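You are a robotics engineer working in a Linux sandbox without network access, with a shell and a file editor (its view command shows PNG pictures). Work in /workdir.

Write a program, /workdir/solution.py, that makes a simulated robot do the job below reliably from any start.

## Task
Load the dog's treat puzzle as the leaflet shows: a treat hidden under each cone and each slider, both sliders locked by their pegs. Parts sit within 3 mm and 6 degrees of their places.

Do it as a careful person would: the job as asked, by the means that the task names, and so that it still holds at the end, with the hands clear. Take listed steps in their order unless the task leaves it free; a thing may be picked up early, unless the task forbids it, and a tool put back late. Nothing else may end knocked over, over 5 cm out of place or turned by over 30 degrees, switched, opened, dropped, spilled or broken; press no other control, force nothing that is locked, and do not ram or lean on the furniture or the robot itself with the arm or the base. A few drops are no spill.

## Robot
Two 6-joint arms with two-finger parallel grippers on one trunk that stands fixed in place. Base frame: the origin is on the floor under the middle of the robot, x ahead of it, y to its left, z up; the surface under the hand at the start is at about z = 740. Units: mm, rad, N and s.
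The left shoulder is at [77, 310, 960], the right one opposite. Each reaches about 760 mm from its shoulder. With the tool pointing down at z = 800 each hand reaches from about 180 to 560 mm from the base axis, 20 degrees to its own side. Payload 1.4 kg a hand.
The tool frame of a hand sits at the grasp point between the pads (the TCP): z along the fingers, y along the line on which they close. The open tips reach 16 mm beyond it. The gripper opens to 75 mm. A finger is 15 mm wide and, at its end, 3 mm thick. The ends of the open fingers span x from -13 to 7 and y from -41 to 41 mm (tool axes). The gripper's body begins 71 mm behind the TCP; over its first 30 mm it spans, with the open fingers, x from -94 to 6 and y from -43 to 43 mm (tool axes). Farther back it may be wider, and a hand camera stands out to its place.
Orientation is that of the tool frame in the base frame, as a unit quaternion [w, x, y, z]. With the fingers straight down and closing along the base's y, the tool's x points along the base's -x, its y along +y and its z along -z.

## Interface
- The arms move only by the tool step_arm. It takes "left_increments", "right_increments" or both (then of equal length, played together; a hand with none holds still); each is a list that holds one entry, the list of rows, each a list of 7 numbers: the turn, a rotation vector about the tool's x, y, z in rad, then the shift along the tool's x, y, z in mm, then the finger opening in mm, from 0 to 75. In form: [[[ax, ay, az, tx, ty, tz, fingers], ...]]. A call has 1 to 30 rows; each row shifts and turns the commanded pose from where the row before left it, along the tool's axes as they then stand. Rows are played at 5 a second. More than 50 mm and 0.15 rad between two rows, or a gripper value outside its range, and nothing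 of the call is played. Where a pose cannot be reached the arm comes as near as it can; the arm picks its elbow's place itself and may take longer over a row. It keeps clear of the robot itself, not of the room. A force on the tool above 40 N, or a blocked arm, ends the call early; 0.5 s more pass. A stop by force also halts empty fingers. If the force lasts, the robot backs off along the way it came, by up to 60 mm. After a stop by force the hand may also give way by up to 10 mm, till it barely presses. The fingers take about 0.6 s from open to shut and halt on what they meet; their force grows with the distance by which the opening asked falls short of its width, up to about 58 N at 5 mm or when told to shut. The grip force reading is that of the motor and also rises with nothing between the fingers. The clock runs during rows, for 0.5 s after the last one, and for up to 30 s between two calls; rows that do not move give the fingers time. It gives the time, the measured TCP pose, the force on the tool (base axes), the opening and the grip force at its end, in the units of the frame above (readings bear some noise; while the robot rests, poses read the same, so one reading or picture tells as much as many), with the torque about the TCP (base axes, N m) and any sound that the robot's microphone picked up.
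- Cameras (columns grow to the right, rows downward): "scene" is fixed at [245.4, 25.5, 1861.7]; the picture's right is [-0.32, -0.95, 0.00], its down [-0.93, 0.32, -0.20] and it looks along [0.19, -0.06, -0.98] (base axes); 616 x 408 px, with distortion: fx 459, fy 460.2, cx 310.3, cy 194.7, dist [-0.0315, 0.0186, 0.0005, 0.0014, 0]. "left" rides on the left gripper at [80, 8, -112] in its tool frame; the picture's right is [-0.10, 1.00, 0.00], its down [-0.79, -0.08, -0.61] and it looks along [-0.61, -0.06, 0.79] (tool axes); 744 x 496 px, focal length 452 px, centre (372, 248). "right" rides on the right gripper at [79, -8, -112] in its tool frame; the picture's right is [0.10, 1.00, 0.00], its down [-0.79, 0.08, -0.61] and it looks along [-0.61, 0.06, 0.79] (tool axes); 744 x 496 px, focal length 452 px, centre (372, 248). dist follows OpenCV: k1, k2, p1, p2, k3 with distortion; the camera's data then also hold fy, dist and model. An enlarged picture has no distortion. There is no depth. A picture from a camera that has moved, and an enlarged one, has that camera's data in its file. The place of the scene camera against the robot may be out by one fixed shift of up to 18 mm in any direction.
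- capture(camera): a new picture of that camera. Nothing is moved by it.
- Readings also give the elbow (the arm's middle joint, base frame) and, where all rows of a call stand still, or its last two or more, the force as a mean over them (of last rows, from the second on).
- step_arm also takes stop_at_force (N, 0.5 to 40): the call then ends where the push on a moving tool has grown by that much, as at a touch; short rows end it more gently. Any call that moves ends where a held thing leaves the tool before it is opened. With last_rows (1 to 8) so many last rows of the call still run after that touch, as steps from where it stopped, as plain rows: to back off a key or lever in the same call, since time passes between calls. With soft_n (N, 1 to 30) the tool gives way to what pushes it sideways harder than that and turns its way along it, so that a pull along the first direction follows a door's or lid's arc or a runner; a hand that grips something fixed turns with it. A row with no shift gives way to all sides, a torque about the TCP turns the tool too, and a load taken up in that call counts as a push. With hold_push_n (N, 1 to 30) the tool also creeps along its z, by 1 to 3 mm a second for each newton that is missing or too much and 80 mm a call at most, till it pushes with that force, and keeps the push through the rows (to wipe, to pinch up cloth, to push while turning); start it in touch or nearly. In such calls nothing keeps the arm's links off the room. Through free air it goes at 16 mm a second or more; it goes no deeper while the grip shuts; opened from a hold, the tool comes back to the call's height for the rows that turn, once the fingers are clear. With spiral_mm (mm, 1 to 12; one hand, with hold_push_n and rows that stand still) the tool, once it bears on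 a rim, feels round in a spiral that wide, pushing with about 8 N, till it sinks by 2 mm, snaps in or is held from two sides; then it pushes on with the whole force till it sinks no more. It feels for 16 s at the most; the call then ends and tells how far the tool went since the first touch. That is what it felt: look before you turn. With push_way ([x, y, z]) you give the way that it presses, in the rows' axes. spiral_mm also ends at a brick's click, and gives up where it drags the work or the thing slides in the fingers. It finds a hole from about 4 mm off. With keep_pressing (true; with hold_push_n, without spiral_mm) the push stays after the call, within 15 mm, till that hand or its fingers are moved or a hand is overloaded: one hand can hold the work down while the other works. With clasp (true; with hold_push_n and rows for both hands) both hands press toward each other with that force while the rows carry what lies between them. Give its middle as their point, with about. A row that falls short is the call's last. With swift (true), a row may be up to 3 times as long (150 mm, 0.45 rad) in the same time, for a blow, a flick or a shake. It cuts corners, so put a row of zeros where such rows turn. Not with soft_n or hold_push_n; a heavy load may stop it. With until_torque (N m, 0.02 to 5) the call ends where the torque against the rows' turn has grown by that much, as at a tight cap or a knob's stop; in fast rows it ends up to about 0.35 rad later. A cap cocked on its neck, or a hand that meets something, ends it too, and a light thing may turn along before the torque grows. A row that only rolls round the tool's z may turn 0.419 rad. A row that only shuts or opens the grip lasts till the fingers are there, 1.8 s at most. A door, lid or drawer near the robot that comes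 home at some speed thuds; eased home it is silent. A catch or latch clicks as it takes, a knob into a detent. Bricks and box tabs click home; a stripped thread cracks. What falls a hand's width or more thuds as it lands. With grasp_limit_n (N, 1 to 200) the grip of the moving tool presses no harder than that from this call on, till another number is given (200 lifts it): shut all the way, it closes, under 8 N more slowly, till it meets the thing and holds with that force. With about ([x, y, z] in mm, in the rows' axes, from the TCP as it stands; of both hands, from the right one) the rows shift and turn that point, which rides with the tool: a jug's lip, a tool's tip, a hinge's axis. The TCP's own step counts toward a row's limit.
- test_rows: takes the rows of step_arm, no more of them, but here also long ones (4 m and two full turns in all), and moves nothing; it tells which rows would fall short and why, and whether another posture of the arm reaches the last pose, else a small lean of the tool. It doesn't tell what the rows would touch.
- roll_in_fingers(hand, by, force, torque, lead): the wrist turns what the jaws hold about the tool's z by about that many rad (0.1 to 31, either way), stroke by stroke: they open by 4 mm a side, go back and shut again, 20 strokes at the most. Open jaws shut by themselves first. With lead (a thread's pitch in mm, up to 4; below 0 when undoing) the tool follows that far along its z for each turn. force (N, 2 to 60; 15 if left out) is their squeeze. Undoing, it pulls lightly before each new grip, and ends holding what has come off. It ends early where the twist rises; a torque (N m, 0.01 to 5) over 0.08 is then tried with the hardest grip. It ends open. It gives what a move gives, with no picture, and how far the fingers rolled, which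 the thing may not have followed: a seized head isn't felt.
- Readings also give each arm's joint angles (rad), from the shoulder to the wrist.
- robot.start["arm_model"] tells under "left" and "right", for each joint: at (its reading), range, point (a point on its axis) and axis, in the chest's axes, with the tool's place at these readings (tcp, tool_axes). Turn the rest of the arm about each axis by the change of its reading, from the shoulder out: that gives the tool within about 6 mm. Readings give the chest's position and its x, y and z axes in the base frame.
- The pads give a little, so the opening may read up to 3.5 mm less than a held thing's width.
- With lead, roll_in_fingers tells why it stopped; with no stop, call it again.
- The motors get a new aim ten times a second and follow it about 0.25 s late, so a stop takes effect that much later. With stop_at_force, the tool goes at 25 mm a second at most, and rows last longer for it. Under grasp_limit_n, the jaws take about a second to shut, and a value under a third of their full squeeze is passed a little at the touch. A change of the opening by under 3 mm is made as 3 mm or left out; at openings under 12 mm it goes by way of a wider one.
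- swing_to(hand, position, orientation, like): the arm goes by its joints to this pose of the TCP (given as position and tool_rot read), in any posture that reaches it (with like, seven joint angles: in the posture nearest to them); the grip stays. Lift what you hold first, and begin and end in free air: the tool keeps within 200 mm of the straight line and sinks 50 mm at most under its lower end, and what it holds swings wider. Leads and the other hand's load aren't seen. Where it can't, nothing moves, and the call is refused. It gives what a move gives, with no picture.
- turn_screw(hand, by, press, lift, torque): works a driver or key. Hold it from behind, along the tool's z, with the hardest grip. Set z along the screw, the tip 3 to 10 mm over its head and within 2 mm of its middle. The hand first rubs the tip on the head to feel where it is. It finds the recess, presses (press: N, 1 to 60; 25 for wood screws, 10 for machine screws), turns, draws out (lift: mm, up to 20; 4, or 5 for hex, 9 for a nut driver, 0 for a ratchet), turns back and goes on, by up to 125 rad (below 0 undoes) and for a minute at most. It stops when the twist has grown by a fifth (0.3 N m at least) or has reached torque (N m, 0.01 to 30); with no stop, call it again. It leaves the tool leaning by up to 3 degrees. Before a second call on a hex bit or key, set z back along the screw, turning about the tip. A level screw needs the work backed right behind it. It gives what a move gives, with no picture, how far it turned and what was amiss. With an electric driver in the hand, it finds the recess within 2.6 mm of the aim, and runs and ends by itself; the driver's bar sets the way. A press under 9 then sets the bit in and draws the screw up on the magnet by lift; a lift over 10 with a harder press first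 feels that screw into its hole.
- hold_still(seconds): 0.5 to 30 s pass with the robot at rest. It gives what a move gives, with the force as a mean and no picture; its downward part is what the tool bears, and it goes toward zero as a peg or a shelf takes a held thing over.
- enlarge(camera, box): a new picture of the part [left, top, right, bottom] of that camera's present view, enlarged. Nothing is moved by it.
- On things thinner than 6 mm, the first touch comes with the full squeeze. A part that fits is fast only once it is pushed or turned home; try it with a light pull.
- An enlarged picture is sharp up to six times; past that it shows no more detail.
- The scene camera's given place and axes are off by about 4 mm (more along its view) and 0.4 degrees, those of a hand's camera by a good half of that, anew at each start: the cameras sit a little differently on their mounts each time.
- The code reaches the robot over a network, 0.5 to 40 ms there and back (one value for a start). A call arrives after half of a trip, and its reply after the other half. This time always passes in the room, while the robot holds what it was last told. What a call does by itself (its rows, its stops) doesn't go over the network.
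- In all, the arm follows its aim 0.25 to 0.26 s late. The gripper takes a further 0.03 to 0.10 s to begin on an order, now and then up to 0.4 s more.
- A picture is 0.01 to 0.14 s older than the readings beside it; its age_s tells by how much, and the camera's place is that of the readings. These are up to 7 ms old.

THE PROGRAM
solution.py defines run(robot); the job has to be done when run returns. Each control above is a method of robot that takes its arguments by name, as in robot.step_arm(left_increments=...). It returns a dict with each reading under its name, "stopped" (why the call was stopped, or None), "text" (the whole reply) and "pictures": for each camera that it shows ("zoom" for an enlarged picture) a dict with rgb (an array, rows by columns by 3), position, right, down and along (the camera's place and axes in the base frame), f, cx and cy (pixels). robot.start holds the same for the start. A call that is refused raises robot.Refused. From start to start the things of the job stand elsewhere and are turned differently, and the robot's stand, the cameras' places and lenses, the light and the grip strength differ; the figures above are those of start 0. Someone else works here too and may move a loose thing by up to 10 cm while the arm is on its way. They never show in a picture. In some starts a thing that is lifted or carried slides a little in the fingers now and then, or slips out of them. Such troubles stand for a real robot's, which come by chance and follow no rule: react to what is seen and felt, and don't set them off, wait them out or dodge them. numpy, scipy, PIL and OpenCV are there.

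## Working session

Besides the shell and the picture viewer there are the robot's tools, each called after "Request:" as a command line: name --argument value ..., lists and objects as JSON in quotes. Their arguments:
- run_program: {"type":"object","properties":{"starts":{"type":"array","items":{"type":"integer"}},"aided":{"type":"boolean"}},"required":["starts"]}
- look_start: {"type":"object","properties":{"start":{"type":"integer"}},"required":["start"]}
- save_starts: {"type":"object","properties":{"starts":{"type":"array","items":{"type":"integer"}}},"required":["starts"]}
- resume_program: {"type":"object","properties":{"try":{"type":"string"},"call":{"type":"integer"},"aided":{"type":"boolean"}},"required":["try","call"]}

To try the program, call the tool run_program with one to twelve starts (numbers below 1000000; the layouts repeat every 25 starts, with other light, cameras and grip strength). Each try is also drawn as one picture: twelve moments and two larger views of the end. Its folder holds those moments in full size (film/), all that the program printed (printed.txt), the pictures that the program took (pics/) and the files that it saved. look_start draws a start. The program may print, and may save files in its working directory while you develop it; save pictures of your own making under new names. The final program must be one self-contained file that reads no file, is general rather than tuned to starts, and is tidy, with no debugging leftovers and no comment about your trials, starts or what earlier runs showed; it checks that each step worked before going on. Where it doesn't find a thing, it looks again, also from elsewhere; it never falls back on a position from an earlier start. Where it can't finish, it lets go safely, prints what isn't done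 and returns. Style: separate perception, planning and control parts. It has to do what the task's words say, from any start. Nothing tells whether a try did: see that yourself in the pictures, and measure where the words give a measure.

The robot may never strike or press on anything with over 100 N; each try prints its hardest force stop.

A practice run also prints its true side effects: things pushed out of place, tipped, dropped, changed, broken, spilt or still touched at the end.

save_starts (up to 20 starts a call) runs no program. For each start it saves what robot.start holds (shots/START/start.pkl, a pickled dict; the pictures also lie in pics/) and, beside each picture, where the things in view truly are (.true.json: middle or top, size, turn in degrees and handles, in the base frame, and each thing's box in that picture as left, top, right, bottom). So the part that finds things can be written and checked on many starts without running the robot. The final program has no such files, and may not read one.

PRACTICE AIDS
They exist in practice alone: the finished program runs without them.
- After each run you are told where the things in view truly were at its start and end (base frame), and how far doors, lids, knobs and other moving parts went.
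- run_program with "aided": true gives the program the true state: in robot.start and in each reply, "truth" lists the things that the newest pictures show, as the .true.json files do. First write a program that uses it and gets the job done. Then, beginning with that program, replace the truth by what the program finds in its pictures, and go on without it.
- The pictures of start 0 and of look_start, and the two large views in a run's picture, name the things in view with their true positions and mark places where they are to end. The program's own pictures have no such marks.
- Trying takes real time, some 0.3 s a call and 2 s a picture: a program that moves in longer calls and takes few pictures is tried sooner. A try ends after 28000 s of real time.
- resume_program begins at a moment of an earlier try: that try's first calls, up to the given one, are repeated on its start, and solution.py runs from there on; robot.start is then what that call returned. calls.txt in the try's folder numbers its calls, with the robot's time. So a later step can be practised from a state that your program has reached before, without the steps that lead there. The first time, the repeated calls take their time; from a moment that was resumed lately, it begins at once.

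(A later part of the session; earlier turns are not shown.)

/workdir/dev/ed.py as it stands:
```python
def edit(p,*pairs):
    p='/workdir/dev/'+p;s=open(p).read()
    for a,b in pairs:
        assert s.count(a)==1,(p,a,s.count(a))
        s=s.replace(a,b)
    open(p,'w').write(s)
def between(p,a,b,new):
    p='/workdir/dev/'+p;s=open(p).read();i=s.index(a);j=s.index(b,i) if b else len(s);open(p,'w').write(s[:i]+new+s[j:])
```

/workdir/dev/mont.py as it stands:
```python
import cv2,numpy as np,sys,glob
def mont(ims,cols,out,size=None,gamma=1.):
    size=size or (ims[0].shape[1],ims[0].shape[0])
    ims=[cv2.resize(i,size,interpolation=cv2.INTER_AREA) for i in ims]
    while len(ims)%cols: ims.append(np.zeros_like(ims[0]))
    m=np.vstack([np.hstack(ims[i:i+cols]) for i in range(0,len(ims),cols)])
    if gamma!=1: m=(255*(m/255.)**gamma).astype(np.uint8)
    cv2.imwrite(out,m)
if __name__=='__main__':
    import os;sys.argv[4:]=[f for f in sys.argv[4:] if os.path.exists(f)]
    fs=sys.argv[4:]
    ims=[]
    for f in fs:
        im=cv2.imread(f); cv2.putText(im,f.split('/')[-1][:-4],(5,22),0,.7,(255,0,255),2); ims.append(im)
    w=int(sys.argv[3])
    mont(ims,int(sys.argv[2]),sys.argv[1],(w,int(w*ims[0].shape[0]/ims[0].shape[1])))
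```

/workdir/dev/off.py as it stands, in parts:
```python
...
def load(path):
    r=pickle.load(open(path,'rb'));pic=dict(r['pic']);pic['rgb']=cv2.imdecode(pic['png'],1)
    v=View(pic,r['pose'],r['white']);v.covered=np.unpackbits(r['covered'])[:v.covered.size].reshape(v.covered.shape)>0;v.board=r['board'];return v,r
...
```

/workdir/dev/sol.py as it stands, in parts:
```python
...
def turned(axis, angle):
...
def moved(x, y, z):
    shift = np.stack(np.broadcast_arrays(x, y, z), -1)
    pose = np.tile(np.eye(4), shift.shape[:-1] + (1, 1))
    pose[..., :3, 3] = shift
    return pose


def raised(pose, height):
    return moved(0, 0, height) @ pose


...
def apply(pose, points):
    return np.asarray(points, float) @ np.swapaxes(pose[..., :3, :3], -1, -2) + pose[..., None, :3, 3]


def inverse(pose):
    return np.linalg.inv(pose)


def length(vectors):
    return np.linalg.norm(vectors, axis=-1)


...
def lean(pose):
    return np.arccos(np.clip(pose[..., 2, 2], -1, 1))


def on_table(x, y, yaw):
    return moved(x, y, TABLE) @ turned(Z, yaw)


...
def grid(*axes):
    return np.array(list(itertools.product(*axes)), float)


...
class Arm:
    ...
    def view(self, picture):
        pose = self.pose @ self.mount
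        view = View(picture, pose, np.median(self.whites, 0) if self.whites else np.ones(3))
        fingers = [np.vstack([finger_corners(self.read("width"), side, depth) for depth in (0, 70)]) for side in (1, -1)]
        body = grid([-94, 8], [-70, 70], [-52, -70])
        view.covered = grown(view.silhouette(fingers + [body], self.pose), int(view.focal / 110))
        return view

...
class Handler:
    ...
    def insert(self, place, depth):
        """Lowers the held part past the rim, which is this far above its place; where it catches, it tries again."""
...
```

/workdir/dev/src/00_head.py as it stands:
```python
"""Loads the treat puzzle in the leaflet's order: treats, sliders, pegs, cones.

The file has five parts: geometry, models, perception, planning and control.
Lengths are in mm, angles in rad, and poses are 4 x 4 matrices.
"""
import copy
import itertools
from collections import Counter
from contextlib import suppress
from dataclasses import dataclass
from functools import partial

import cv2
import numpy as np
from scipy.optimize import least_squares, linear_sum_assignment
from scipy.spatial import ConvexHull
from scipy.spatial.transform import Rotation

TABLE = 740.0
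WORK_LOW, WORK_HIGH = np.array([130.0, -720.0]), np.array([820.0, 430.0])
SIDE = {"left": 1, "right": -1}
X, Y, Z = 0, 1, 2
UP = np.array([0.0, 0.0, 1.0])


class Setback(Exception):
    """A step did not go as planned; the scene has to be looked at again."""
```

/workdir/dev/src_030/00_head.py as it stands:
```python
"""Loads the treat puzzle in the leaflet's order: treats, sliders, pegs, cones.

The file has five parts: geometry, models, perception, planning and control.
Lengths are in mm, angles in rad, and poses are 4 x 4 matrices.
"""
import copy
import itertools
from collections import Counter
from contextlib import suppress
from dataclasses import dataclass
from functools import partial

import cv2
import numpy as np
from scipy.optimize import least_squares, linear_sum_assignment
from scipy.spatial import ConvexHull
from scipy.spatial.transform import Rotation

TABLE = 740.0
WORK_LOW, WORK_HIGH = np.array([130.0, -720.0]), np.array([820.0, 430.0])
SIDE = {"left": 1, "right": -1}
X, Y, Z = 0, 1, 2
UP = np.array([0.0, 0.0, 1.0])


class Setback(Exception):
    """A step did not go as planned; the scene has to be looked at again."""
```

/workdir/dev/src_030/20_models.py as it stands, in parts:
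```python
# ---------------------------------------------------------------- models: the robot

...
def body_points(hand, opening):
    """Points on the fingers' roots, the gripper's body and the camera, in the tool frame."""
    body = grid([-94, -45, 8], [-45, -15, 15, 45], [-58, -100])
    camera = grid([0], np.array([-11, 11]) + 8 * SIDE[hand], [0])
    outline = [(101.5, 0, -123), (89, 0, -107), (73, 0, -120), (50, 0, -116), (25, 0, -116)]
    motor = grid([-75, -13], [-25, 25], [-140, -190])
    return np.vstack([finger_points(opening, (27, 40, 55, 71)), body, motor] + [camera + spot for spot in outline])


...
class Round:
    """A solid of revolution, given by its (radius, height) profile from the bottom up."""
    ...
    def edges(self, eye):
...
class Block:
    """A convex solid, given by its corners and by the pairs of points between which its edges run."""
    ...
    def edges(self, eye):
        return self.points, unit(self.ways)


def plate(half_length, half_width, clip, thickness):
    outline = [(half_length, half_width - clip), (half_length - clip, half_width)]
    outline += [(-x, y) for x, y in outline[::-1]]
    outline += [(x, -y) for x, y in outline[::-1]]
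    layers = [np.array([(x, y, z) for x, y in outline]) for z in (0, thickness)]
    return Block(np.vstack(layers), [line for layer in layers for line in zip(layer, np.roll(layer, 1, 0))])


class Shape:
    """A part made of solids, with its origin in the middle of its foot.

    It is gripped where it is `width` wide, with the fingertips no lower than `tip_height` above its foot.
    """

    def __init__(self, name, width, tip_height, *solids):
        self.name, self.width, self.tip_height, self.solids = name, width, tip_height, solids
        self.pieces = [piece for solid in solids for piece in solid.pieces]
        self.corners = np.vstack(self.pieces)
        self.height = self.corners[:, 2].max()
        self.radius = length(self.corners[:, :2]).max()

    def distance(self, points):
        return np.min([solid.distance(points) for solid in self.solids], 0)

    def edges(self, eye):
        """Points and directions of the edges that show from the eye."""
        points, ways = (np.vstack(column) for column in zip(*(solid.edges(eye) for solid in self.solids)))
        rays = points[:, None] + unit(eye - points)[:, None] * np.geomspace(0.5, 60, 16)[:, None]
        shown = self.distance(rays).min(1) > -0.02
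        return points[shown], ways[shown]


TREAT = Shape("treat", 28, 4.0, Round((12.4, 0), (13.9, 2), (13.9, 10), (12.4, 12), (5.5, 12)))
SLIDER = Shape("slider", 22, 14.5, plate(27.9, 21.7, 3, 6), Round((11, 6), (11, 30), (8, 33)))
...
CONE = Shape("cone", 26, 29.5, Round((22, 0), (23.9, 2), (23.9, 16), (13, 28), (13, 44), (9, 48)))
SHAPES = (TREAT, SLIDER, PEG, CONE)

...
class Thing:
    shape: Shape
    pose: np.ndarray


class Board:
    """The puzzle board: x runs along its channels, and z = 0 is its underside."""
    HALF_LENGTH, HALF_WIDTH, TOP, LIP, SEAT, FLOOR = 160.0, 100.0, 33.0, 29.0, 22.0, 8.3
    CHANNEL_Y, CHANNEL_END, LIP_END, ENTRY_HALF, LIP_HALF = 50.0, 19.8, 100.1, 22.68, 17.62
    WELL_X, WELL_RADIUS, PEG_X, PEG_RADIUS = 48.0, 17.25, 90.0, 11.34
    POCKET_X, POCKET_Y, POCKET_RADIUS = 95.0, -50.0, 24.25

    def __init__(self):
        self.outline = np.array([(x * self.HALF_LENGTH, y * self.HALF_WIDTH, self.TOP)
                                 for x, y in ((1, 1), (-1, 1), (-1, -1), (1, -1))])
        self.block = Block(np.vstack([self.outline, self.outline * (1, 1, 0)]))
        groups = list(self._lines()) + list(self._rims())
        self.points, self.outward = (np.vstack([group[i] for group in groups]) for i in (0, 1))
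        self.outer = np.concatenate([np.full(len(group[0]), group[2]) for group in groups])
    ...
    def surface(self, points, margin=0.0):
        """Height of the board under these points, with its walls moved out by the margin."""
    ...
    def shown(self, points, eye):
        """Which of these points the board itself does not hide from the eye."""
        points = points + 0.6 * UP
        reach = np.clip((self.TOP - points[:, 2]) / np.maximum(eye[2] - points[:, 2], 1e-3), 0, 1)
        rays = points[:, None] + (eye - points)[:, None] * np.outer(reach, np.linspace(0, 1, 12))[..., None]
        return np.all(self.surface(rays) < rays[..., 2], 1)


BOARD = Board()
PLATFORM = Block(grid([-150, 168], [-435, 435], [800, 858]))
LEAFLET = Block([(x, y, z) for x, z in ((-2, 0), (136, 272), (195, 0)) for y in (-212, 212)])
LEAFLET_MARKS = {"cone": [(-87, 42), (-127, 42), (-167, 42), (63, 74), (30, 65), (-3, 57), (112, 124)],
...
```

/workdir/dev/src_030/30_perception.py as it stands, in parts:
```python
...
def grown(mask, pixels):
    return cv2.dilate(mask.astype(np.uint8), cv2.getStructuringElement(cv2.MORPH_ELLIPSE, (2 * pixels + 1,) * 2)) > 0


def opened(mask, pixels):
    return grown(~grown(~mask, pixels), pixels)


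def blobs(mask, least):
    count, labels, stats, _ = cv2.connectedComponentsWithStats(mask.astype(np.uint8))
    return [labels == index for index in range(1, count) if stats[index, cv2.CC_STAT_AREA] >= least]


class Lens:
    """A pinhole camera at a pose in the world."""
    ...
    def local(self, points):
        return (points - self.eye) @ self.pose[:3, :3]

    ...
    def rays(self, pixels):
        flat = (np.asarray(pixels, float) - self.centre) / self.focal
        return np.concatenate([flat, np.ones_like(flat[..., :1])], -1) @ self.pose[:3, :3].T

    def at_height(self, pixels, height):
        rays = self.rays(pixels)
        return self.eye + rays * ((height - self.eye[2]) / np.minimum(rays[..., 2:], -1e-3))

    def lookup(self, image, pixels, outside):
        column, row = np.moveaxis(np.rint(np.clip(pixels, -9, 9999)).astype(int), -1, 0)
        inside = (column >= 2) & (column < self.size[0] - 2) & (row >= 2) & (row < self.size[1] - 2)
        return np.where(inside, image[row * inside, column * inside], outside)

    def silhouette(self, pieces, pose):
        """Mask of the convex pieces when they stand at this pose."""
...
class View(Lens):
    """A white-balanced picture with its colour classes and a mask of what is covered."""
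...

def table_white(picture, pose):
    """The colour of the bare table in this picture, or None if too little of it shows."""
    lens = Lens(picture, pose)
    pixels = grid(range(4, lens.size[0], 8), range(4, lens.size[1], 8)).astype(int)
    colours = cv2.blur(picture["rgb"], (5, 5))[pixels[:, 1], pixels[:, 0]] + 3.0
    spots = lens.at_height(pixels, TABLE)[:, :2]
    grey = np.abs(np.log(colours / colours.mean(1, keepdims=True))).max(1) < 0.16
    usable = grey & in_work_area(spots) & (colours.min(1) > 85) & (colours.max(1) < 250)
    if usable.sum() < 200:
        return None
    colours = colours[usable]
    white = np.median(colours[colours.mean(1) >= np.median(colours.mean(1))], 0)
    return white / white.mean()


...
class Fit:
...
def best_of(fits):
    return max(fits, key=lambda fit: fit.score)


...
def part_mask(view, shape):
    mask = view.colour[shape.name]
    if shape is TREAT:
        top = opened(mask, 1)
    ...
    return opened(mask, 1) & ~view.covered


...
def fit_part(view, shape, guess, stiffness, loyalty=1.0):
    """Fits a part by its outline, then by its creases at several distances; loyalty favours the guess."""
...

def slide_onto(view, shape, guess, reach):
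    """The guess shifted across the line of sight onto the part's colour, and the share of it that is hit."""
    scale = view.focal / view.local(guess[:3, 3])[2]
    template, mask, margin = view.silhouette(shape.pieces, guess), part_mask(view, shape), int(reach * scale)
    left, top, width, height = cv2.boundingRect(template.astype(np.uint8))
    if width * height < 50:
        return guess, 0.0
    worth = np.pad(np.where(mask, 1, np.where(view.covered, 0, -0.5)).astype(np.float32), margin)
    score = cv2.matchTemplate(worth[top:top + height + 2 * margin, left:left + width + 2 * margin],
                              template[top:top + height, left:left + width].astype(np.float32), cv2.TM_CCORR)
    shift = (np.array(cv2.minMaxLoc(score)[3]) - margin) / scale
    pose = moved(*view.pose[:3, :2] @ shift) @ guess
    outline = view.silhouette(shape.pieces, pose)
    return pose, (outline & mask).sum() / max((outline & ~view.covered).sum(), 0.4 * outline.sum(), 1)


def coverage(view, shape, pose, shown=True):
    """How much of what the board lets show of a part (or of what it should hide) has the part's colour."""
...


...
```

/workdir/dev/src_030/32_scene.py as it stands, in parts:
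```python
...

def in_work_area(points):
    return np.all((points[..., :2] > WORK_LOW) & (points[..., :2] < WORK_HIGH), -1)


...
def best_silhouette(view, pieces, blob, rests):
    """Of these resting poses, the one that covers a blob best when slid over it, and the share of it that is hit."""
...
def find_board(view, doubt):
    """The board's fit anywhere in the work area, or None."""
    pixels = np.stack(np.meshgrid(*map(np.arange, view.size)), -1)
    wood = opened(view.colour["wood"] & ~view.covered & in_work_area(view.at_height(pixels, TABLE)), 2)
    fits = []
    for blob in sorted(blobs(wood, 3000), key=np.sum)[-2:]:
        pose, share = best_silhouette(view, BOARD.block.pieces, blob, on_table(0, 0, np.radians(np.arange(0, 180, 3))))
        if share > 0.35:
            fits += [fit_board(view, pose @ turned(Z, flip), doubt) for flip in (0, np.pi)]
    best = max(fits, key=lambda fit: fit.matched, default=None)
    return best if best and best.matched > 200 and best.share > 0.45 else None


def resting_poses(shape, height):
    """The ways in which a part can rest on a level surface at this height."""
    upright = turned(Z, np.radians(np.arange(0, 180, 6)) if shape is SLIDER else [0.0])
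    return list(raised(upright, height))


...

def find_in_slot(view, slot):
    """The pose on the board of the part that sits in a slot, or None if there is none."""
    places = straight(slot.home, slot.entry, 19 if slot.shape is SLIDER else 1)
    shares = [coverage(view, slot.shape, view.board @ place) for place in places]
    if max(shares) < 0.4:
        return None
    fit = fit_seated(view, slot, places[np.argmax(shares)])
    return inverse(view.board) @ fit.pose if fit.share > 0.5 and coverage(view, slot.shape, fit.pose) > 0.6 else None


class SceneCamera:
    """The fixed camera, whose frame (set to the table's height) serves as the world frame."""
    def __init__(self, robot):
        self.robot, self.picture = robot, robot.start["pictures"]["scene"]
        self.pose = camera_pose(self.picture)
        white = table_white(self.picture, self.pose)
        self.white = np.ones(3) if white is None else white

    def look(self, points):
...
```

```bash
cd /workdir/runs; sed -n 946,1075p 030_start4/log.txt | grep -v "fit board\|TRUTH" | cut -c1-190 | head -75; grep -n "SETBACK\|TILTED" 030_start26/log.txt | cut -c1-170 | head -30
```

```text
[755] TRANSFER ('left', 'cone', array([612.46, 181.13, 740.  ]), 'tilt', 60, 'cone 1', np.float64(1.25))
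[755] PICK
[756]   step l n=28 t=960  F=[-2.  -0.1 -0.4] w=46.0 g=0.0 lag [1.43 0.55 1.82] q [ -1.  45.  97. -10.  43.  30.]
[757]  slide [-0.34 -1.17 -5.43] 0.97
[758]  fit cone 153/172 [ 0.44 -0.51  0.   -2.3   3.43  0.42] at [609.82 183.4  734.99]
[759]   step l n=9 t=962  F=[-1.4  0.1  0.4] w=46.0 g=0.1 lag [-0.72 -1.49  0.77] q [ -2.  50.  96. -14.  41.  29.]
[760]  fit cone 153/190 [-0.11 -0.11 -0.05 -0.13  0.08 -0.24] at [609.69 183.48 734.75]
[761]   step l n=7 t=964  F=[-1.7 -1.1  0.7] w=46.0 g=0.0 lag [-1.02 -1.45 -0.42] q [ -4.  53.  93. -16.  40.  27.]
[762]  fit cone 164/184 [ 0.02 -0.09 -0.01 -0.   -0.52 -0.04] at [609.69 182.95 734.71]
[763]   step l n=3 t=967 {'grasp_limit_n': 20} F=[-1.2  0.6  0. ] w=25.0 g=19.6 lag [-0.72 -1.65  0.08] q [ -4.  53.  93. -17.  40.  27.]
[764]   TEXT stopped in row 7 (left hand): the held thing left the tool; the commanded pose is now the measured one
[764] SETBACK the left arm's move ended early (stopped in row 7 (left hand): the held thing left the tool; the commanded pose is now the measured one)
[765]   step l n=8 t=970  F=[ 0.2  0.6 -1.1] w=0.0 g=38.6 lag [-0.5   0.88 -1.07] q [-4. 45. 92. -8. 40. 27.]
[766]   step l n=15 t=974  F=[ 1.9 -1.  -0.4] w=0.0 g=38.4 lag [-0.28 -0.63 -0.43] q [ -1.  15. 118.  29.   1.  -1.]
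[766] SETBACK the cone is not in the fingers
[767]   step l n=12 t=977  F=[-0.6 -0.2 -0.9] w=0.0 g=38.5 lag [-1.33 -2.65  0.37] q [28.  5. 95. 79.  1. -3.]
[775]  seated scene slider 168/180 score 158 cov 0.97 [-49.84  49.52  21.99] -0.0
[775]  seated scene peg 133/147 score 119 cov 0.82 [-90.49  50.14   8.3 ] 0.0
[775]  seated scene slider 137/179 score 125 cov 0.97 [47.42 49.62 21.99] -0.4
[775]  seated scene peg 135/144 score 122 cov 0.89 [90.45 49.72  8.3 ] 0.0
[775]  seated scene cone 184/190 score 167 cov 0.96 [  0.75 -49.61  22.  ] 0.0
[775]  seated scene cone 188/196 score 172 cov 1.00 [ 95.74 -50.15  22.  ] 0.0
[775]  seated scene treat 153/164 score 151 cov 1.00 [-95.43 -50.47   8.3 ] 0.0
[775] SURVEY board [ 496.65 -171.44] 175.3 [('c', 608, 178)] placed t[-0.4  0.7] t[ 1.1 -1.2] t[1.1 1.8] t[-0.7 -0.4] t[-0.4 -0.5] s[-1.8 -0.5] s[-0.6 -0.4] p[-0.5  0.1] p[ 0.4 -0.3] c[0.7 0
[775] TRANSFER ('left', 'cone', array([608.45, 178.36, 740.  ]), 'tilt', 60, 'cone 1', np.float64(1.35))
[775] PICK
[776]   step l n=27 t=986  F=[-0.1 -1.1  0. ] w=46.6 g=0.0 lag [-1.11 -0.38 -0.51] q [-27.  46.  95.  -5. -45. -38.]
[777]  slide [-0.65  3.08 -5.89] 0.96
[778]  fit cone 149/177 [ 0.5   0.32  0.   -2.02 -1.01  0.1 ] at [605.78 180.43 734.21]
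[779]   step l n=9 t=989  F=[-0.8  1.   0.7] w=46.6 g=0.0 lag [0.91 1.68 1.16] q [-25.  51.  92.  -8. -44. -36.]
[780]  fit cone 152/188 [-0.16  0.17  0.06 -0.01  1.33 -0.34] at [605.77 181.76 733.86]
[781]   step l n=8 t=991  F=[-1.6  0.8 -0.5] w=46.6 g=0.1 lag [ 0.21  1.27 -0.53] q [-23.  54.  89.  -9. -43. -34.]
[782]  fit cone 161/186 [ 0.21  0.18 -0.01 -0.09  0.13 -0.16] at [605.68 181.89 733.7 ]
[783]   step l n=3 t=994 {'grasp_limit_n': 20} F=[-0.1  0.1  0.2] w=25.0 g=19.2 lag [ 0.21  0.77 -1.73] q [-23.  54.  89.  -9. -43. -34.]
[784]   TEXT stopped in row 7 (left hand): the held thing left the tool; the commanded pose is now the measured one
[784] SETBACK the left arm's move ended early (stopped in row 7 (left hand): the held thing left the tool; the commanded pose is now the measured one)
[785]   step l n=8 t=998  F=[ 2.1 -1.  -0.3] w=0.0 g=27.5 lag [-0.83 -0.92 -0.99] q [-23.  47.  88.  -0. -43. -34.]
[786]   step l n=12 t=1001  F=[ 1.4 -1.2  0. ] w=0.0 g=28.2 lag [-0.58  0.37  0.07] q [ -1.  15. 118.  30.   0.  -2.]
[786] SETBACK the cone is not in the fingers
[787]   step l n=11 t=1004  F=[-0.8 -0.7 -0.5] w=0.0 g=27.8 lag [-1.73  1.05  0.27] q [28.  6. 95. 79.  1. -2.]
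[795]  seated scene slider 167/180 score 156 cov 0.98 [-49.83  49.5   21.99] -0.0
[795]  seated scene peg 134/148 score 120 cov 0.83 [-90.5   50.14   8.3 ] 0.0
[795]  seated scene slider 138/179 score 128 cov 0.97 [47.42 49.61 21.99] -0.4
[795]  seated scene peg 137/144 score 123 cov 0.88 [90.44 49.73  8.3 ] 0.0
[795]  seated scene cone 184/190 score 167 cov 0.99 [  0.73 -49.58  22.  ] 0.0
[795]  seated scene cone 187/197 score 173 cov 1.00 [ 95.69 -50.16  22.  ] 0.0
[795]  seated scene treat 155/163 score 151 cov 1.00 [-95.41 -50.46   8.3 ] 0.0
[795] SURVEY board [ 496.63 -171.45] 175.2 [('c', 600, 185)] placed t[-0.4  0.7] t[ 1.1 -1.2] t[1.1 1.8] t[-0.7 -0.4] t[-0.4 -0.5] s[-1.8 -0.5] s[-0.6 -0.4] p[-0.5  0.1] p[ 0.4 -0.3] c[0.7 0
[795] TRANSFER ('left', 'cone', array([599.89, 185.25, 740.  ]), 'tilt', 60, 'cone 1', np.float64(1.7))
[795] PICK
[796]   step l n=28 t=1014  F=[-0.4  1.4  0.5] w=45.7 g=0.1 lag [ 1.78 -1.16 -0.96] q [-14.  37. 118. -34.  -2.  -3.]
[797]  slide [ 0.97  0.35 -6.71] 0.97
[798]  fit cone 156/175 [ 0.77 -0.15  0.   -2.3   0.63  0.49] at [598.56 186.22 733.78]
[799]   step l n=9 t=1016  F=[-1.6 -0.1  0.6] w=45.7 g=0.1 lag [-1.33 -0.38 -0.76] q [-14.  43. 114. -37.  -2.  -2.]
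[800]  fit cone 159/188 [ 0.   -0.15 -0.05 -0.35 -0.22 -0.36] at [598.21 186.01 733.42]
[801]   step l n=8 t=1018  F=[0.1 1.3 0. ] w=45.7 g=0.0 lag [-0.32 -0.37  0.87] q [-14.  47. 109. -36.  -2.  -2.]
[802]  fit cone 160/187 [-0.12 -0.11 -0.05 -0.12  0.19 -0.22] at [598.09 186.2  733.2 ]
[803]   step l n=3 t=1021 {'grasp_limit_n': 20} F=[ 0.2  0.  -0.3] w=24.8 g=18.9 lag [0.48 0.13 0.47] q [-14.  47. 109. -36.  -2.  -2.]
[804]   step l n=7 t=1023  F=[ 0.3 -0.9 -0.6] w=24.8 g=19.4 lag [-0.15  0.44 -2.48] q [-14.  44. 109. -33.  -2.  -2.]
[805]  fit cone 125/155 [ 0.34  0.59  0.02 -0.35  0.07  0.31] at [597.72 186.88 756.01]
[805]   held [34.06  0.01 26.3 ] ax [-0.87  0.   -0.49] 
[805] PLACE
[806]   step l n=26 t=1029  F=[-2.2  2.6 -0.5] w=24.8 g=19.1 lag [-0.62  0.09 -1.19] q [-40.  64.  51.   4.  -4.  -3.]
[807] SETBACK the board is not where it should be
[808]   step l n=26 t=1034  F=[ 1.4  0.6 -1. ] w=24.7 g=18.4 lag [ 0.62  1.27 -0.93] q [ -1.  16. 117.  30.   1.  -1.]
[816]  seated scene slider 162/180 score 155 cov 0.97 [-49.82  49.49  21.99] -0.1
[816]  seated scene peg 132/148 score 118 cov 0.81 [-90.48  50.12   8.3 ] 0.0
[816]  seated scene slider 143/179 score 130 cov 0.97 [47.41 49.61 21.99] -0.3
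[816]  seated scene peg 137/144 score 122 cov 0.89 [90.43 49.73  8.3 ] -0.0
[816]  seated scene cone 181/190 score 168 cov 0.97 [  0.75 -49.6   22.  ] 0.0
[816]  seated scene cone 186/197 score 173 cov 1.00 [ 95.69 -50.18  22.  ] 0.0
[816]  seated scene treat 155/164 score 153 cov 1.00 [-95.43 -50.48   8.3 ] 0.0
[816] SURVEY board [ 496.63 -171.45] 175.2 [] placed t[-0.4  0.7] t[ 1.1 -1.2] t[1.1 1.8] t[-0.7 -0.4] t[-0.4 -0.5] s[-1.8 -0.5] s[-0.6 -0.4] p[-0.5  0.1] p[ 0.4 -0.3] c[0.7 0.4] c[ 0.7 -0.2
[816]   TILTED [('cone', [390.0, 290.0, 830.0], 40)]
[816] PLACE
614:[551] SETBACK the peg is not where it should be
625:[561]   TILTED [('peg', [390.0, -306.0, 830.0], 22)]
788:[663] SETBACK the peg does not go in
799:[673]   TILTED [('peg', [387.0, -305.0, 833.0], 42)]
809:[679] SETBACK the board is not where it should be
820:[689]   TILTED [('peg', [386.0, -305.0, 833.0], 42)]
830:[694] SETBACK the board is not where it should be
841:[704]   TILTED [('peg', [385.0, -307.0, 833.0], 42)]
851:[710] SETBACK the board is not where it should be
862:[720]   TILTED [('peg', [385.0, -305.0, 831.0], 44)]
872:[725] SETBACK the board is not where it should be
883:[735]   TILTED [('peg', [386.0, -307.0, 832.0], 44)]
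919:[765] SETBACK the peg is not where it should be
929:[774]   TILTED [('peg', [383.0, 286.0, 820.0], 28)]
934:[777] SETBACK the peg is not where it should be
944:[786]   TILTED [('peg', [387.0, 286.0, 819.0], 27)]
949:[790] SETBACK the peg is not where it should be
959:[799]   TILTED [('peg', [383.0, 287.0, 819.0], 27)]
963:[802] SETBACK the peg is not where it should be
974:[812]   TILTED [('peg', [385.0, 286.0, 815.0], 25)]
978:[814] SETBACK the peg is not where it should be
989:[824]   TILTED [('peg', [384.0, 285.0, 816.0], 25)]
993:[826] SETBACK the peg is not where it should be
1004:[836]   TILTED [('peg', [386.0, 285.0, 815.0], 23)]
1008:[838] SETBACK the peg is not where it should be
1019:[848]   TILTED [('peg', [385.0, 288.0, 815.0], 23)]
1023:[850] SETBACK the peg is not where it should be
1034:[860]   TILTED [('peg', [385.0, 286.0, 814.0], 23)]
1039:[863] SETBACK the peg is not where it should be
1049:[872]   TILTED [('peg', [385.0, 286.0, 812.0], 23)]
```

```bash
cd /workdir/runs; sed -n 590,660p 030_start26/log.txt | grep -v "fit board\|TRUTH\|seated scene" | cut -c1-170 | head -48; grep -n "held \|PICK\|SETBACK" 030_start26/log.txt | sed -n '/:\[66[0-9]\]/,/:\[80[0-9]\]/p' | cut -c1-150; cat 030_start26/printed.txt | sort | uniq -c | head
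```

```text
[529]   step l n=3 t=722  F=[-0.2 -1.3  0. ] w=37.9 g=0.0 lag [-0.07  0.27  0.59] q [-49.  44.  86.  33. -12. -40.]
[530]   step l n=8 t=724  F=[ 0.8 -0.7 -0.1] w=37.9 g=0.1 lag [-0.29  0.27 -2.19] q [-49.  41.  84.  37. -12. -40.]
[531]   step l n=8 t=727  F=[ 0.2 -0.2 -0.8] w=37.9 g=0.0 lag [ 0.32 -0.64 -1.09] q [-49.  39.  80.  44. -12. -40.]
[532]   step l n=22 t=732  F=[-1.8 -0.7 -0.9] w=37.9 g=0.0 lag [ 1.28  0.08 -0.51] q [28.  3. 97. 77.  1. -2.]
[540] SURVEY board [ 447.   -106.38] -16.6 [('p', 668, -261), ('c', 591, -453), ('c', 503, 97), ('c', 495, 313)] placed t[-0.5  0.4] t[-1.5  1.1] t[-0.7 -0.6] t[ 1.6 -0.3
[540] TRANSFER ('right', 'peg', array([ 668.47, -260.72,  740.  ]), 'tilt', 40, 'peg behind slider 2', np.float64(0.37))
[540] PICK
[542]   step r n=11 t=745  F=[-1.2 -1.2  0.6] w=48.4 g=0.1 lag [-0.2   0.41 -0.06] q [ 4. 50. 74. 15.  3.  5.]
[543]  slide [ 1.13 -5.56  3.62] 0.89
[544]  fit peg 175/198 [-0.23 -0.17  0.   -1.29  0.13  0.15] at [ 668.3  -266.15  743.76]
[545]   step r n=8 t=748  F=[-1.8  1.1  0.6] w=48.4 g=0.0 lag [ 1.23 -0.32  1.52] q [ 3. 55. 71. 13.  2.  4.]
[546]  fit peg 178/199 [ 0.08 -0.02  0.01 -0.23  0.    0.47] at [ 668.07 -266.15  744.23]
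[547]   step r n=7 t=750  F=[0.  0.3 0.5] w=48.4 g=0.0 lag [ 0.47 -0.14  0.84] q [ 3. 59. 66. 13.  2.  4.]
[548]  fit peg 181/204 [ 0.02 -0.13  0.01 -0.1   0.59  0.03] at [ 667.97 -265.56  744.26]
[549]   step r n=3 t=753 {'grasp_limit_n': 20} F=[-1.4  0.   0.1] w=27.0 g=16.7 lag [ 0.67  0.26 -0.26] q [ 3. 60. 66. 13.  3.  4.]
[550]   step r n=7 t=754  F=[ 2.7 -0.3 -1.6] w=27.0 g=15.9 lag [-0.23  0.7  -1.48] q [ 3. 58. 64. 17.  3.  4.]
[551]  fit peg 62/171 [ 0.44  0.28 -0.01 -0.43  0.64 -1.92] at [ 667.11 -264.6   765.85]
[551] SETBACK the peg is not where it should be
[552]   step r n=8 t=757  F=[-0.7 -0.2 -0.6] w=27.0 g=16.1 lag [ 0.2  0.8 -1.1] q [ 3. 55. 61. 23.  2.  4.]
[553]   step r n=15 t=760  F=[ 0.5 -0.3 -0.8] w=27.0 g=16.7 lag [-1.98  0.33  0.85] q [ -1.  13. 120.  29.   0.   1.]
[561] SURVEY board [ 447.   -106.38] -16.6 [('c', 591, -453), ('c', 503, 97), ('c', 495, 313)] placed t[-0.5  0.4] t[-1.5  1.1] t[-0.7 -0.6] t[ 1.6 -0.3] t[0.6 2.1] s[0.7
[561]   TILTED [('peg', [390.0, -306.0, 830.0], 22)]
[561] PLACE
[562]   step r n=18 t=769  F=[-1.6 -1.3 -0.7] w=27.0 g=15.8 lag [ 0.4   0.45 -0.45] q [29. 41. 78. 29. 28. 40.]
[564]  fit peg 70/167 [-0.19  0.37  0.02  0.72 -0.21 -0.67] at [548.6  -83.79 823.86]
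[564]   held [26.74  0.   40.46] ax [-0.65  0.   -0.76] on board [89.06 53.41 79.86] axis [0.44 0.59] yaw 0.6
[564] ALIGN
[565]   step r n=12 t=773  F=[-1.7 -0.6  0. ] w=27.0 g=16.5 lag [ 0.27  0.08 -0.68] q [29. 44. 84. 20. 28. 40.]
[567]  fit peg 67/166 [ 0.31  0.19  0.01  0.8  -0.05 -0.19] at [549.89 -87.03 783.13]
[567]   held [26.27  0.19 41.12] ax [-0.65 -0.   -0.76] on board [90.76 50.96 39.27] axis [ 0.18 -0.39] yaw 0.2
[567] INSERT
[567] ALIGN
[568]   step r n=6 t=775  F=[-0.3 -1.6  0.5] w=27.0 g=16.1 lag [-0.61 -0.36  1.09] q [29. 45. 85. 18. 28. 40.]
[570]  fit peg 86/169 [-0.08  0.26  0.01  1.45 -0.57 -1.66] at [549.47 -88.61 768.24]
[570]   held [26.16  0.07 43.39] ax [-0.65  0.   -0.76] on board [91.75 48.52 24.37] axis [0.57 0.2 ] yaw -0.2
[571]   step r n=4 t=776  F=[ 1.2  0.3 -1.4] w=27.0 g=16.0 lag [-0.3   0.11 -1.97] q [30. 45. 86. 17. 28. 41.]
[573]  fit peg 101/170 [ 0.08  0.51  0.01 -0.12  0.05 -0.4 ] at [547.48 -86.43 766.46]
[573]   held [26.52  0.08 43.6 ] ax [-0.66  0.   -0.75] on board [89.73 48.64 21.82] axis [1.   0.23] yaw -0.1
[574]   step r n=4 t=778  F=[ 0.8  0.3 -0.2] w=27.0 g=15.6 lag [-0.01  0.12 -1.68] q [30. 45. 86. 17. 29. 40.]
[576]  fit peg 81/169 [-0.16 -0.31 -0.01  0.74 -0.25 -0.15] at [548.49 -85.41 767.78]
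[576]   held [26.03  0.06 44.23] ax [-0.66  0.   -0.76] on board [90.23 49.94 22.99] axis [-0.1   0.19] yaw -0.0
[577]   step r n=4 t=780  F=[ 0.6 -0.7 -0.3] w=27.0 g=15.9 lag [0.07 0.27 0.05] q [30. 44. 87. 17. 29. 40.]
[579]  fit peg 103/169 [ 0.47  0.99  0.01 -2.35  0.83  0.63] at [546.28 -84.32 770.53]
[579]   held [27.48  0.18 42.11] ax [-0.67  0.   -0.74] on board [87.95 50.59 25.67] axis [ 0.84 -0.11] yaw -0.0
[580]   step r n=4 t=782  F=[-0.6 -0.5 -0.3] w=26.8 g=16.3 lag [0.08 0.16 0.78] q [30. 44. 88. 15. 29. 40.]
[582]  fit peg 81/174 [-0.32 -0.18 -0.03  1.44 -0.4  -2.72] at [549.67 -85.54 767.91]
[582]   held [28.21  0.19 45.13] ax [-0.67  0.01 -0.75] on board [91.28 50.74 23.65] axis [-0.33 -0.03] yaw 0.0
[583]   step r n=4 t=783  F=[1.5 0.1 0.1] w=26.8 g=15.7 lag [ 1.33 -0.6  -0.9 ] q [30. 44. 88. 15. 29. 40.]
786:[662]   held [30.08  0.59 41.4 ] ax [-0.8   0.   -0.59] on board [87.97 47.92 25.82] axis [0.48 0.24] yaw 0.1
788:[663] SETBACK the peg does not go in
804:[677]   held [30.41  0.63 40.3 ] ax [-0.8  -0.   -0.59] on board [104.48  28.91  94.63] axis [-1.18  2.77] yaw 107.2
809:[679] SETBACK the board is not where it should be
825:[692]   held [30.11  0.7  40.84] ax [-0.8  -0.   -0.59] on board [114.04  41.44  84.65] axis [3.6  0.36] yaw 97.2
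830:[694] SETBACK the board is not where it should be
846:[708]   held [32.27  0.83 38.18] ax [-0.82  0.   -0.57] on board [119.95  28.45  97.19] axis [-0.38  6.31] yaw 110.8
851:[710] SETBACK the board is not where it should be
867:[723]   held [32.9   0.9  36.65] ax [-0.83 -0.   -0.55] on board [75.31 54.94 76.41] axis [-2.29  1.26] yaw 7.7
872:[725] SETBACK the board is not where it should be
887:[737]   held [33.26  1.07 36.25] ax [-0.84 -0.   -0.55] 
903:[751] PICK
914:[762]   held [29.51  0.04 36.56] ax [-0.71 -0.   -0.71] 
919:[765] SETBACK the peg is not where it should be
934:[777] SETBACK the peg is not where it should be
949:[790] SETBACK the peg is not where it should be
963:[802] SETBACK the peg is not where it should be
      4 Looking again: the board is not where it should be.
      1 Looking again: the peg does not go in.
     11 Looking again: the peg is not where it should be.
      1 Not done: the peg behind slider 2 is not in its place; the cone 1 is not in its place; the cone 2 is not in its place; the cone 3 is not in its place.
```

```bash
cd /workdir/runs/030_start26/d; rm -f /tmp/m.png; python3 /workdir/dev/mont.py /tmp/m.png 3 560 0548_peg.jpg 0551_peg.jpg 0564_peg.jpg 0662_peg.jpg 0762_peg.jpg 0765_peg.jpg; ls | sed -n '/076[0-9]/p' | head
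```

```text
0762_part.pkl
0762_peg.jpg
0764_board.jpg
0764_board.pkl
0765_part.pkl
0765_peg.jpg
```

View /tmp/m.png

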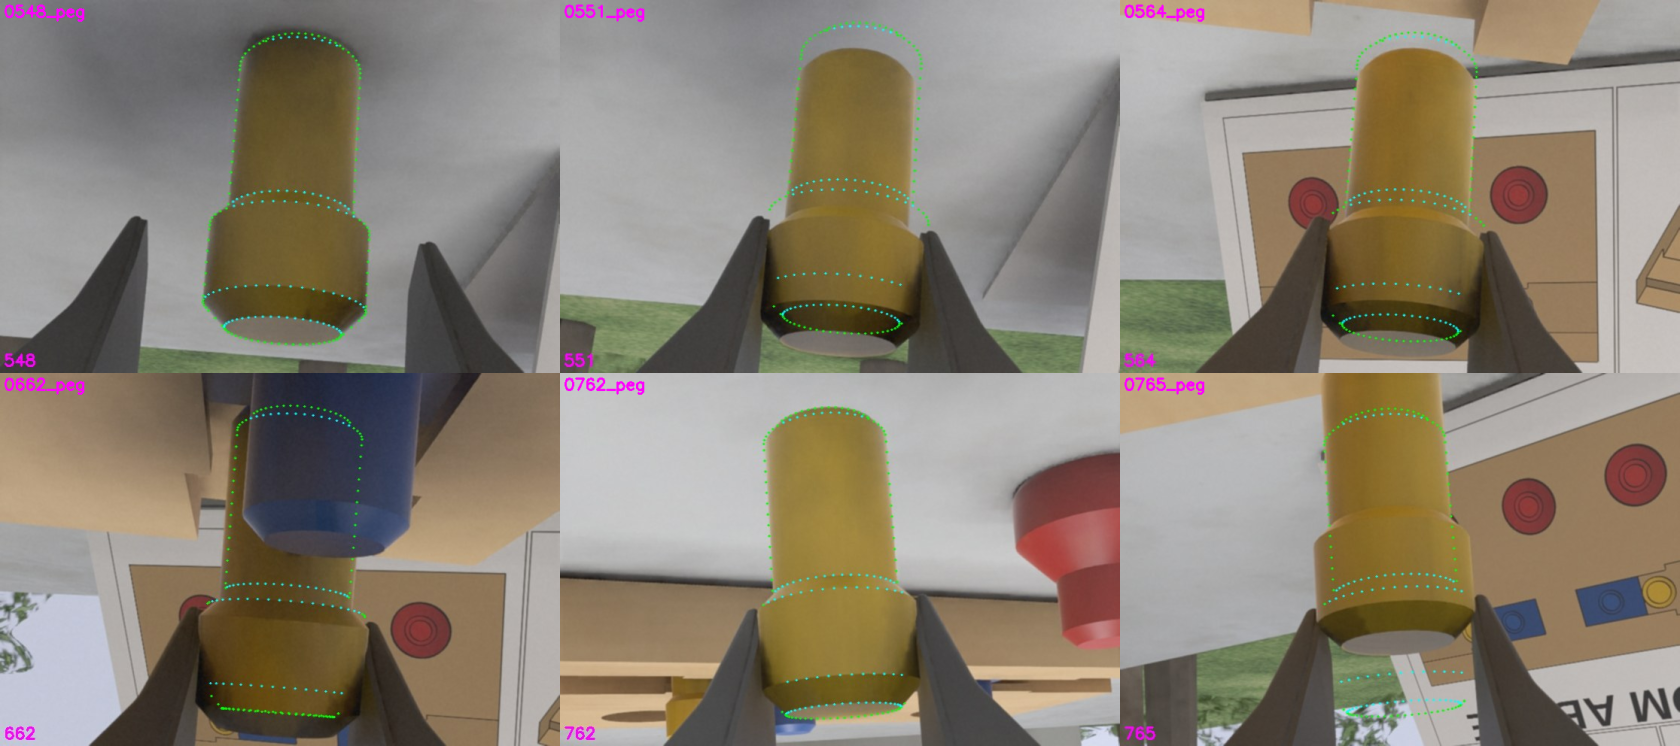

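```bash
cd /workdir/dev; cat > /tmp/ed1.py <<'EOF'
import sys; sys.path.insert(0,'/workdir/dev')
from ed import *
edit('src/00_head.py',
('''TABLE = 740.0
WORK_LOW, WORK_HIGH = np.array([130.0, -720.0]), np.array([820.0, 430.0])
''','''TABLE = 740.0
TABLE_NEAR, TABLE_FAR, TABLE_HALF_WIDTH = 130.0, 840.0, 590.0
'''),
('''has to be looked at again."""
''','''has to be looked at again."""


class Slip(Setback):
    """The held part has shifted in the fingers, and its new pose is known."""
'''))
edit('src/20_models.py',
('''    motor = grid([-75, -13], [-25, 25], [-140, -190])
''','''    motor = grid([-75, -13], [-25, 25], [-140, -190, -240])
'''),
('''    It is gripped where it is `width` wide, with the fingertips no lower than `tip_height` above its foot.
    """

    def __init__(self, name, width, tip_height, *solids):
        self.name, self.width, self.tip_height, self.solids = name, width, tip_height, solids
''','''    It is gripped where it is `width` wide, with the fingertips no lower than `tip_height` above its foot.
    Let go at a lean of up to `safe_lean` it falls back on its foot; `fallen` lists how it can lie otherwise.
    """

    def __init__(self, name, solids, width, tip_height, safe_lean, fallen):
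        self.name, self.solids, self.width, self.tip_height = name, solids, width, tip_height
        self.safe_lean, self.fallen = safe_lean, np.array(fallen)
'''),
('''        self.radius = length(self.corners[:, :2]).max()

''','''        self.radius = length(self.corners[:, :2]).max()
        self.middle = moved(0, 0, self.height / 2)

    def grounded(self, poses, level=0.0):
        """These poses moved up or down until the part touches the level."""
        return raised(poses, level - apply(poses, self.corners)[..., 2].min(-1))

    def toppled(self, leans, count):
        """Poses on the level z = 0 with each of these leans, turned to so many headings."""
        headings = turned(Z, np.arange(count) * 2 * np.pi / count)
        return self.grounded((headings[:, None] @ leans).reshape(-1, 4, 4) @ inverse(self.middle))

'''))
between('src/20_models.py','TREAT = Shape(','SHAPES =','''TREAT = Shape("treat", [Round((12.4, 0), (13.9, 2), (13.9, 10), (12.4, 12), (5.5, 12))],
              width=28, tip_height=4.0, safe_lean=0.8, fallen=[turned(Y, np.pi / 2)])
SLIDER = Shape("slider", [plate(27.9, 21.7, 3, 6), Round((11, 6), (11, 30), (8, 33))],
               width=22, tip_height=14.5, safe_lean=0.75, fallen=[turned(Y, 2.184), turned(X, 1.99)])
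PEG = Shape("peg", [Round((9, 0), (11, 2), (11, 30), (13.95, 33), (13.95, 47), (10, 51))],
            width=28, tip_height=30.0, safe_lean=0.09, fallen=[turned(Y, 1.476)])
CONE = Shape("cone", [Round((22, 0), (23.9, 2), (23.9, 16), (13, 28), (13, 44), (9, 48))],
             width=26, tip_height=29.5, safe_lean=0.55, fallen=[turned(Y, 1.942), turned(Y, np.pi / 2)])
''')
edit('src/20_models.py',
('''    shape: Shape
    pose: np.ndarray


class Board:''','''    shape: Shape
    pose: np.ndarray

    @property
    def middle(self):
        return (self.pose @ self.shape.middle)[:3, 3]

    @property
    def upright(self):
        return lean(self.pose) < 0.1

    @property
    def on_board(self):
        return apply(self.pose, self.shape.corners)[:, 2].min() > TABLE + 6


class Board:'''),
('''        return np.all(self.surface(rays) < rays[..., 2], 1)''','''        return np.all(self.surface(rays) <= np.maximum(rays[..., 2], 0), 1)'''),
('''LEAFLET = Block(''','''RAILING = Block(grid([-400, 1200], [-1200, -TABLE_HALF_WIDTH - 5], [-100, 900]))
LEAFLET = Block('''))
between('src/30_perception.py','def table_white','# ------','''def table_white(picture, pose, bare):
    """The colour of the table in this picture, at the spots that the test calls bare; None if too few show."""
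    lens = Lens(picture, pose)
    pixels = grid(range(4, lens.size[0], 8), range(4, lens.size[1], 8)).astype(int)
    colours = cv2.blur(picture["rgb"], (5, 5))[pixels[:, 1], pixels[:, 0]] + 3.0
    colours = colours[bare(lens.at_height(pixels, TABLE)) & (colours.min(1) > 50) & (colours.max(1) < 250)]
    if len(colours) < 200:
        return None
    colours = colours[colours.mean(1) >= np.median(colours.mean(1))]
    return np.median(colours / colours.mean(1, keepdims=True), 0)


''')
edit('src/30_perception.py',
('''def slide_onto(view, shape, guess, reach):
    """The guess shifted across the line of sight onto the part's colour, and the share of it that is hit."""
    scale = view.focal / view.local(guess[:3, 3])[2]
    template, mask, margin = view.silhouette(shape.pieces, guess), part_mask(view, shape), int(reach * scale)
    left, top, width, height = cv2.boundingRect(template.astype(np.uint8))
    if width * height < 50:
        return guess, 0.0
''','''def slide_onto(view, shape, guess, mask, reach=22):
    """The guess shifted across the line of sight onto a mask; its score counts the pixels hit less those missed."""
    scale = view.focal / view.local(Thing(shape, guess).middle)[2]
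    template, margin = view.silhouette(shape.pieces, guess), int(reach * scale)
    left, top, width, height = cv2.boundingRect(template.astype(np.uint8))
    if width * height < 50:
        return Fit(guess, 0, 0, 0.0)
'''),
('''    return pose, (outline & mask).sum() / max((outline & ~view.covered).sum(), 0.4 * outline.sum(), 1)

''','''    return Fit(pose, (outline & mask).sum(), max((outline & ~view.covered).sum(), 0.4 * outline.sum()), score.max())


def search_part(view, shape, guesses, stiffness):
    """Fits a part from those of many guesses that cover its colour best."""
    mask = part_mask(view, shape)
    slid = sorted((slide_onto(view, shape, guess, mask) for guess in guesses), key=lambda fit: fit.score)
    return best_of(fit_part(view, shape, fit.pose, stiffness) for fit in slid[-6:])

'''))
edit('src/32_scene.py',
('''def in_work_area(points):
    return np.all((points[..., :2] > WORK_LOW) & (points[..., :2] < WORK_HIGH), -1)
''','''def over_table(table, points, margin=0.0):
    x, y = points[..., 0], points[..., 1] - table[1, 3]
    return (x > TABLE_NEAR + margin) & (x < TABLE_FAR - margin) & (np.abs(y) < TABLE_HALF_WIDTH - margin)


def find_table(view):
    """Pose of the table's middle line, from the steps in colour at its two side edges."""
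    middles, score = np.arange(-320, 100, 4.0), 0
    for side in (1, -1):
        inner, outer = (view.pixels(apply(on_table(0, middles, 0), grid(range(250, 880, 10), [side * y], [0])))
                        for y in (TABLE_HALF_WIDTH - 9, TABLE_HALF_WIDTH + 9))
        step = sum(np.abs(view.lookup(channel, inner, np.nan) - view.lookup(channel, outer, np.nan))
                   for channel in (view.light, view.saturation))
        score += np.nansum(np.minimum(step, 0.4) * (view.lookup(view.saturation, inner, 1) < 0.13), 1)
    return on_table(0, middles[score.argmax()], 0)
'''),
('''    """The board's fit anywhere in the work area, or None."""
    pixels = np.stack(np.meshgrid(*map(np.arange, view.size)), -1)
    wood = opened(view.colour["wood"] & ~view.covered & in_work_area(view.at_height(pixels, TABLE)), 2)
''','''    """The board's fit anywhere in the uncovered part of a view, or None."""
    wood = opened(view.colour["wood"] & ~view.covered, 2)
'''))
between('src/32_scene.py','def resting_poses','def find_in_slot','''def standing_poses(shape):
    return turned(Z, np.radians(np.arange(0, 180, 6)) if shape is SLIDER else [0.0])


def leaning_poses(shape):
    leans = turned(Y, np.radians(np.arange(15, 121, 15)))[:, None] @ standing_poses(shape)[::8]
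    return shape.toppled(leans.reshape(-1, 4, 4), 18)


def settled(view, shape, pose):
    """The pose moved along the line of sight until the part rests on the board or on the table."""
    ray = Thing(shape, pose).middle - view.eye
    poses = moved(*np.outer(np.arange(-40, 40, 0.5), ray / -ray[2]).T) @ pose
    points = apply(inverse(view.board) @ poses, np.vstack([shape.corners, shape.corners * (0.5, 0.5, 1)]))
    return poses[max(np.argmax(np.any(BOARD.surface(points, -1.5) > points[..., 2], 1)) - 1, 0)]


def locate(view, shape, blob):
    """The pose of the part that shows as this blob, on the table or else on the board, and how well it covers it."""
    lenient = copy.copy(view)
    others = np.any([view.colour[other.name] for other in SHAPES if other is not shape], 0)
    lenient.covered = view.covered | (view.silhouette(BOARD.block.pieces, view.board) | opened(others, 2)) & ~blob
    rests = np.concatenate([standing_poses(shape), shape.toppled(shape.fallen, 36)])
    pose, share = best_silhouette(lenient, shape.pieces, blob, raised(rests, TABLE))
    if coverage(view, shape, pose, shown=False) < 0.6:
        return pose, share
    rests = np.concatenate([standing_poses(shape), leaning_poses(shape)])
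    pose, share = best_silhouette(view, shape.pieces, blob, raised(rests, TABLE + BOARD.SEAT))
    return settled(view, shape, pose), share


def find_things(view, shape):
    """All parts of a shape that show in the uncovered part of a view."""
    things = []
    bare = (view.saturation < 0.2) & (view.light > np.percentile(view.light, 90) - 0.9)
    queue = blobs(part_mask(view, shape), 40)
    while queue:
        blob = queue.pop()
        spot = view.at_height(np.argwhere(blob).mean(0)[::-1], TABLE + shape.height / 2)
        size = 2 * shape.radius * shape.height * (view.focal / view.local(spot)[2]) ** 2
        if not 0.3 * size < blob.sum() < 8 * size:
            continue
        pose, share = locate(view, shape, blob)
        outline = grown(view.silhouette(shape.pieces, pose), 2)
        ring = grown(outline, 4) & ~outline & ~view.covered
        if share > 0.62 and ring.any() and (bare | view.colour["wood"])[ring].mean() > 0.4:
            things.append(Thing(shape, pose))
            queue += blobs(blob & ~outline, 40)
    return things


''')
edit('src/32_scene.py',
('''    return inverse(view.board) @ fit.pose if fit.share > 0.5 and coverage(view, slot.shape, fit.pose) > 0.6 else None
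''','''    place = inverse(view.board) @ fit.pose
    seated = slot.shape in (TREAT, SLIDER) or length((place - slot.home)[:2, 3]) < 2
    return place if seated and fit.share > 0.5 and coverage(view, slot.shape, fit.pose) > 0.6 else None
'''),
('''        white = table_white(self.picture, self.pose)
        self.white = np.ones(3) if white is None else white
''','''        white = table_white(self.picture, self.pose, partial(over_table, on_table(0, -110, 0), margin=130))
        self.white = np.ones(3) if white is None else white
        self.table = find_table(View(self.picture, self.pose, self.white))
'''))
EOF
python3 /tmp/ed1.py; python3 build.py; cat > /tmp/t2.py <<'EOF'
import sys,os; sys.path.insert(0,'/workdir/dev');os.chdir('/tmp')
from dbg import *
class R: pass
for s in range(12):
    r=R();r.start=pickle.load(open(f'/workdir/shots/{s}/start.pkl','rb'));c=SceneCamera(r)
    print(s,c.white,c.table[1,3],'edges',c.table[1,3]+590,c.table[1,3]-590,'hands',r.start['left_position'],r.start['right_position'])
EOF
python3 /tmp/t2.py
```

```text
0 [1.   1.02 0.98] -92.0 edges 498.0 -682.0 hands [263.8, 454.1, 1002.8] [255.6, -467.9, 967.4]
1 [0.99 1.   1.  ] -112.0 edges 478.0 -702.0 hands [248.4, 111.4, 1021.7] [253.8, -472.3, 994.5]
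2 [1.03 1.02 0.95] -168.0 edges 422.0 -758.0 hands [320.1, 94.8, 968.4] [335.1, -208.9, 968.3]
3 [0.95 1.02 1.03] -60.0 edges 530.0 -650.0 hands [307.2, 130.6, 968.1] [259.1, -464.4, 968.4]
4 [1.01 0.99 1.  ] -144.0 edges 446.0 -734.0 hands [282.4, 429.1, 966.2] [233.8, -490.3, 998.5]
5 [1.01 1.   0.99] -104.0 edges 486.0 -694.0 hands [261.2, 459.6, 965.9] [294.3, -157.8, 1010.0]
6 [1. 1. 1.] -144.0 edges 446.0 -734.0 hands [279.4, 434.3, 967.1] [288.9, -167.9, 995.3]
7 [1.05 1.   0.95] -216.0 edges 374.0 -806.0 hands [321.1, 93.3, 968.1] [335.1, -209.4, 968.3]
8 [0.98 1.   1.02] -8.0 edges 582.0 -598.0 hands [339.8, 201.8, 967.2] [320.1, -92.7, 967.5]
9 [0.98 0.99 1.03] -44.0 edges 546.0 -634.0 hands [263.7, 460.5, 966.8] [297.1, -153.2, 1020.7]
10 [1.01 1.01 0.98] -48.0 edges 542.0 -638.0 hands [261.0, 458.2, 1023.0] [315.3, -109.7, 968.4]
11 [0.9  1.01 1.09] -148.0 edges 442.0 -738.0 hands [280.3, 431.7, 1003.1] [318.5, -232.0, 968.4]
```

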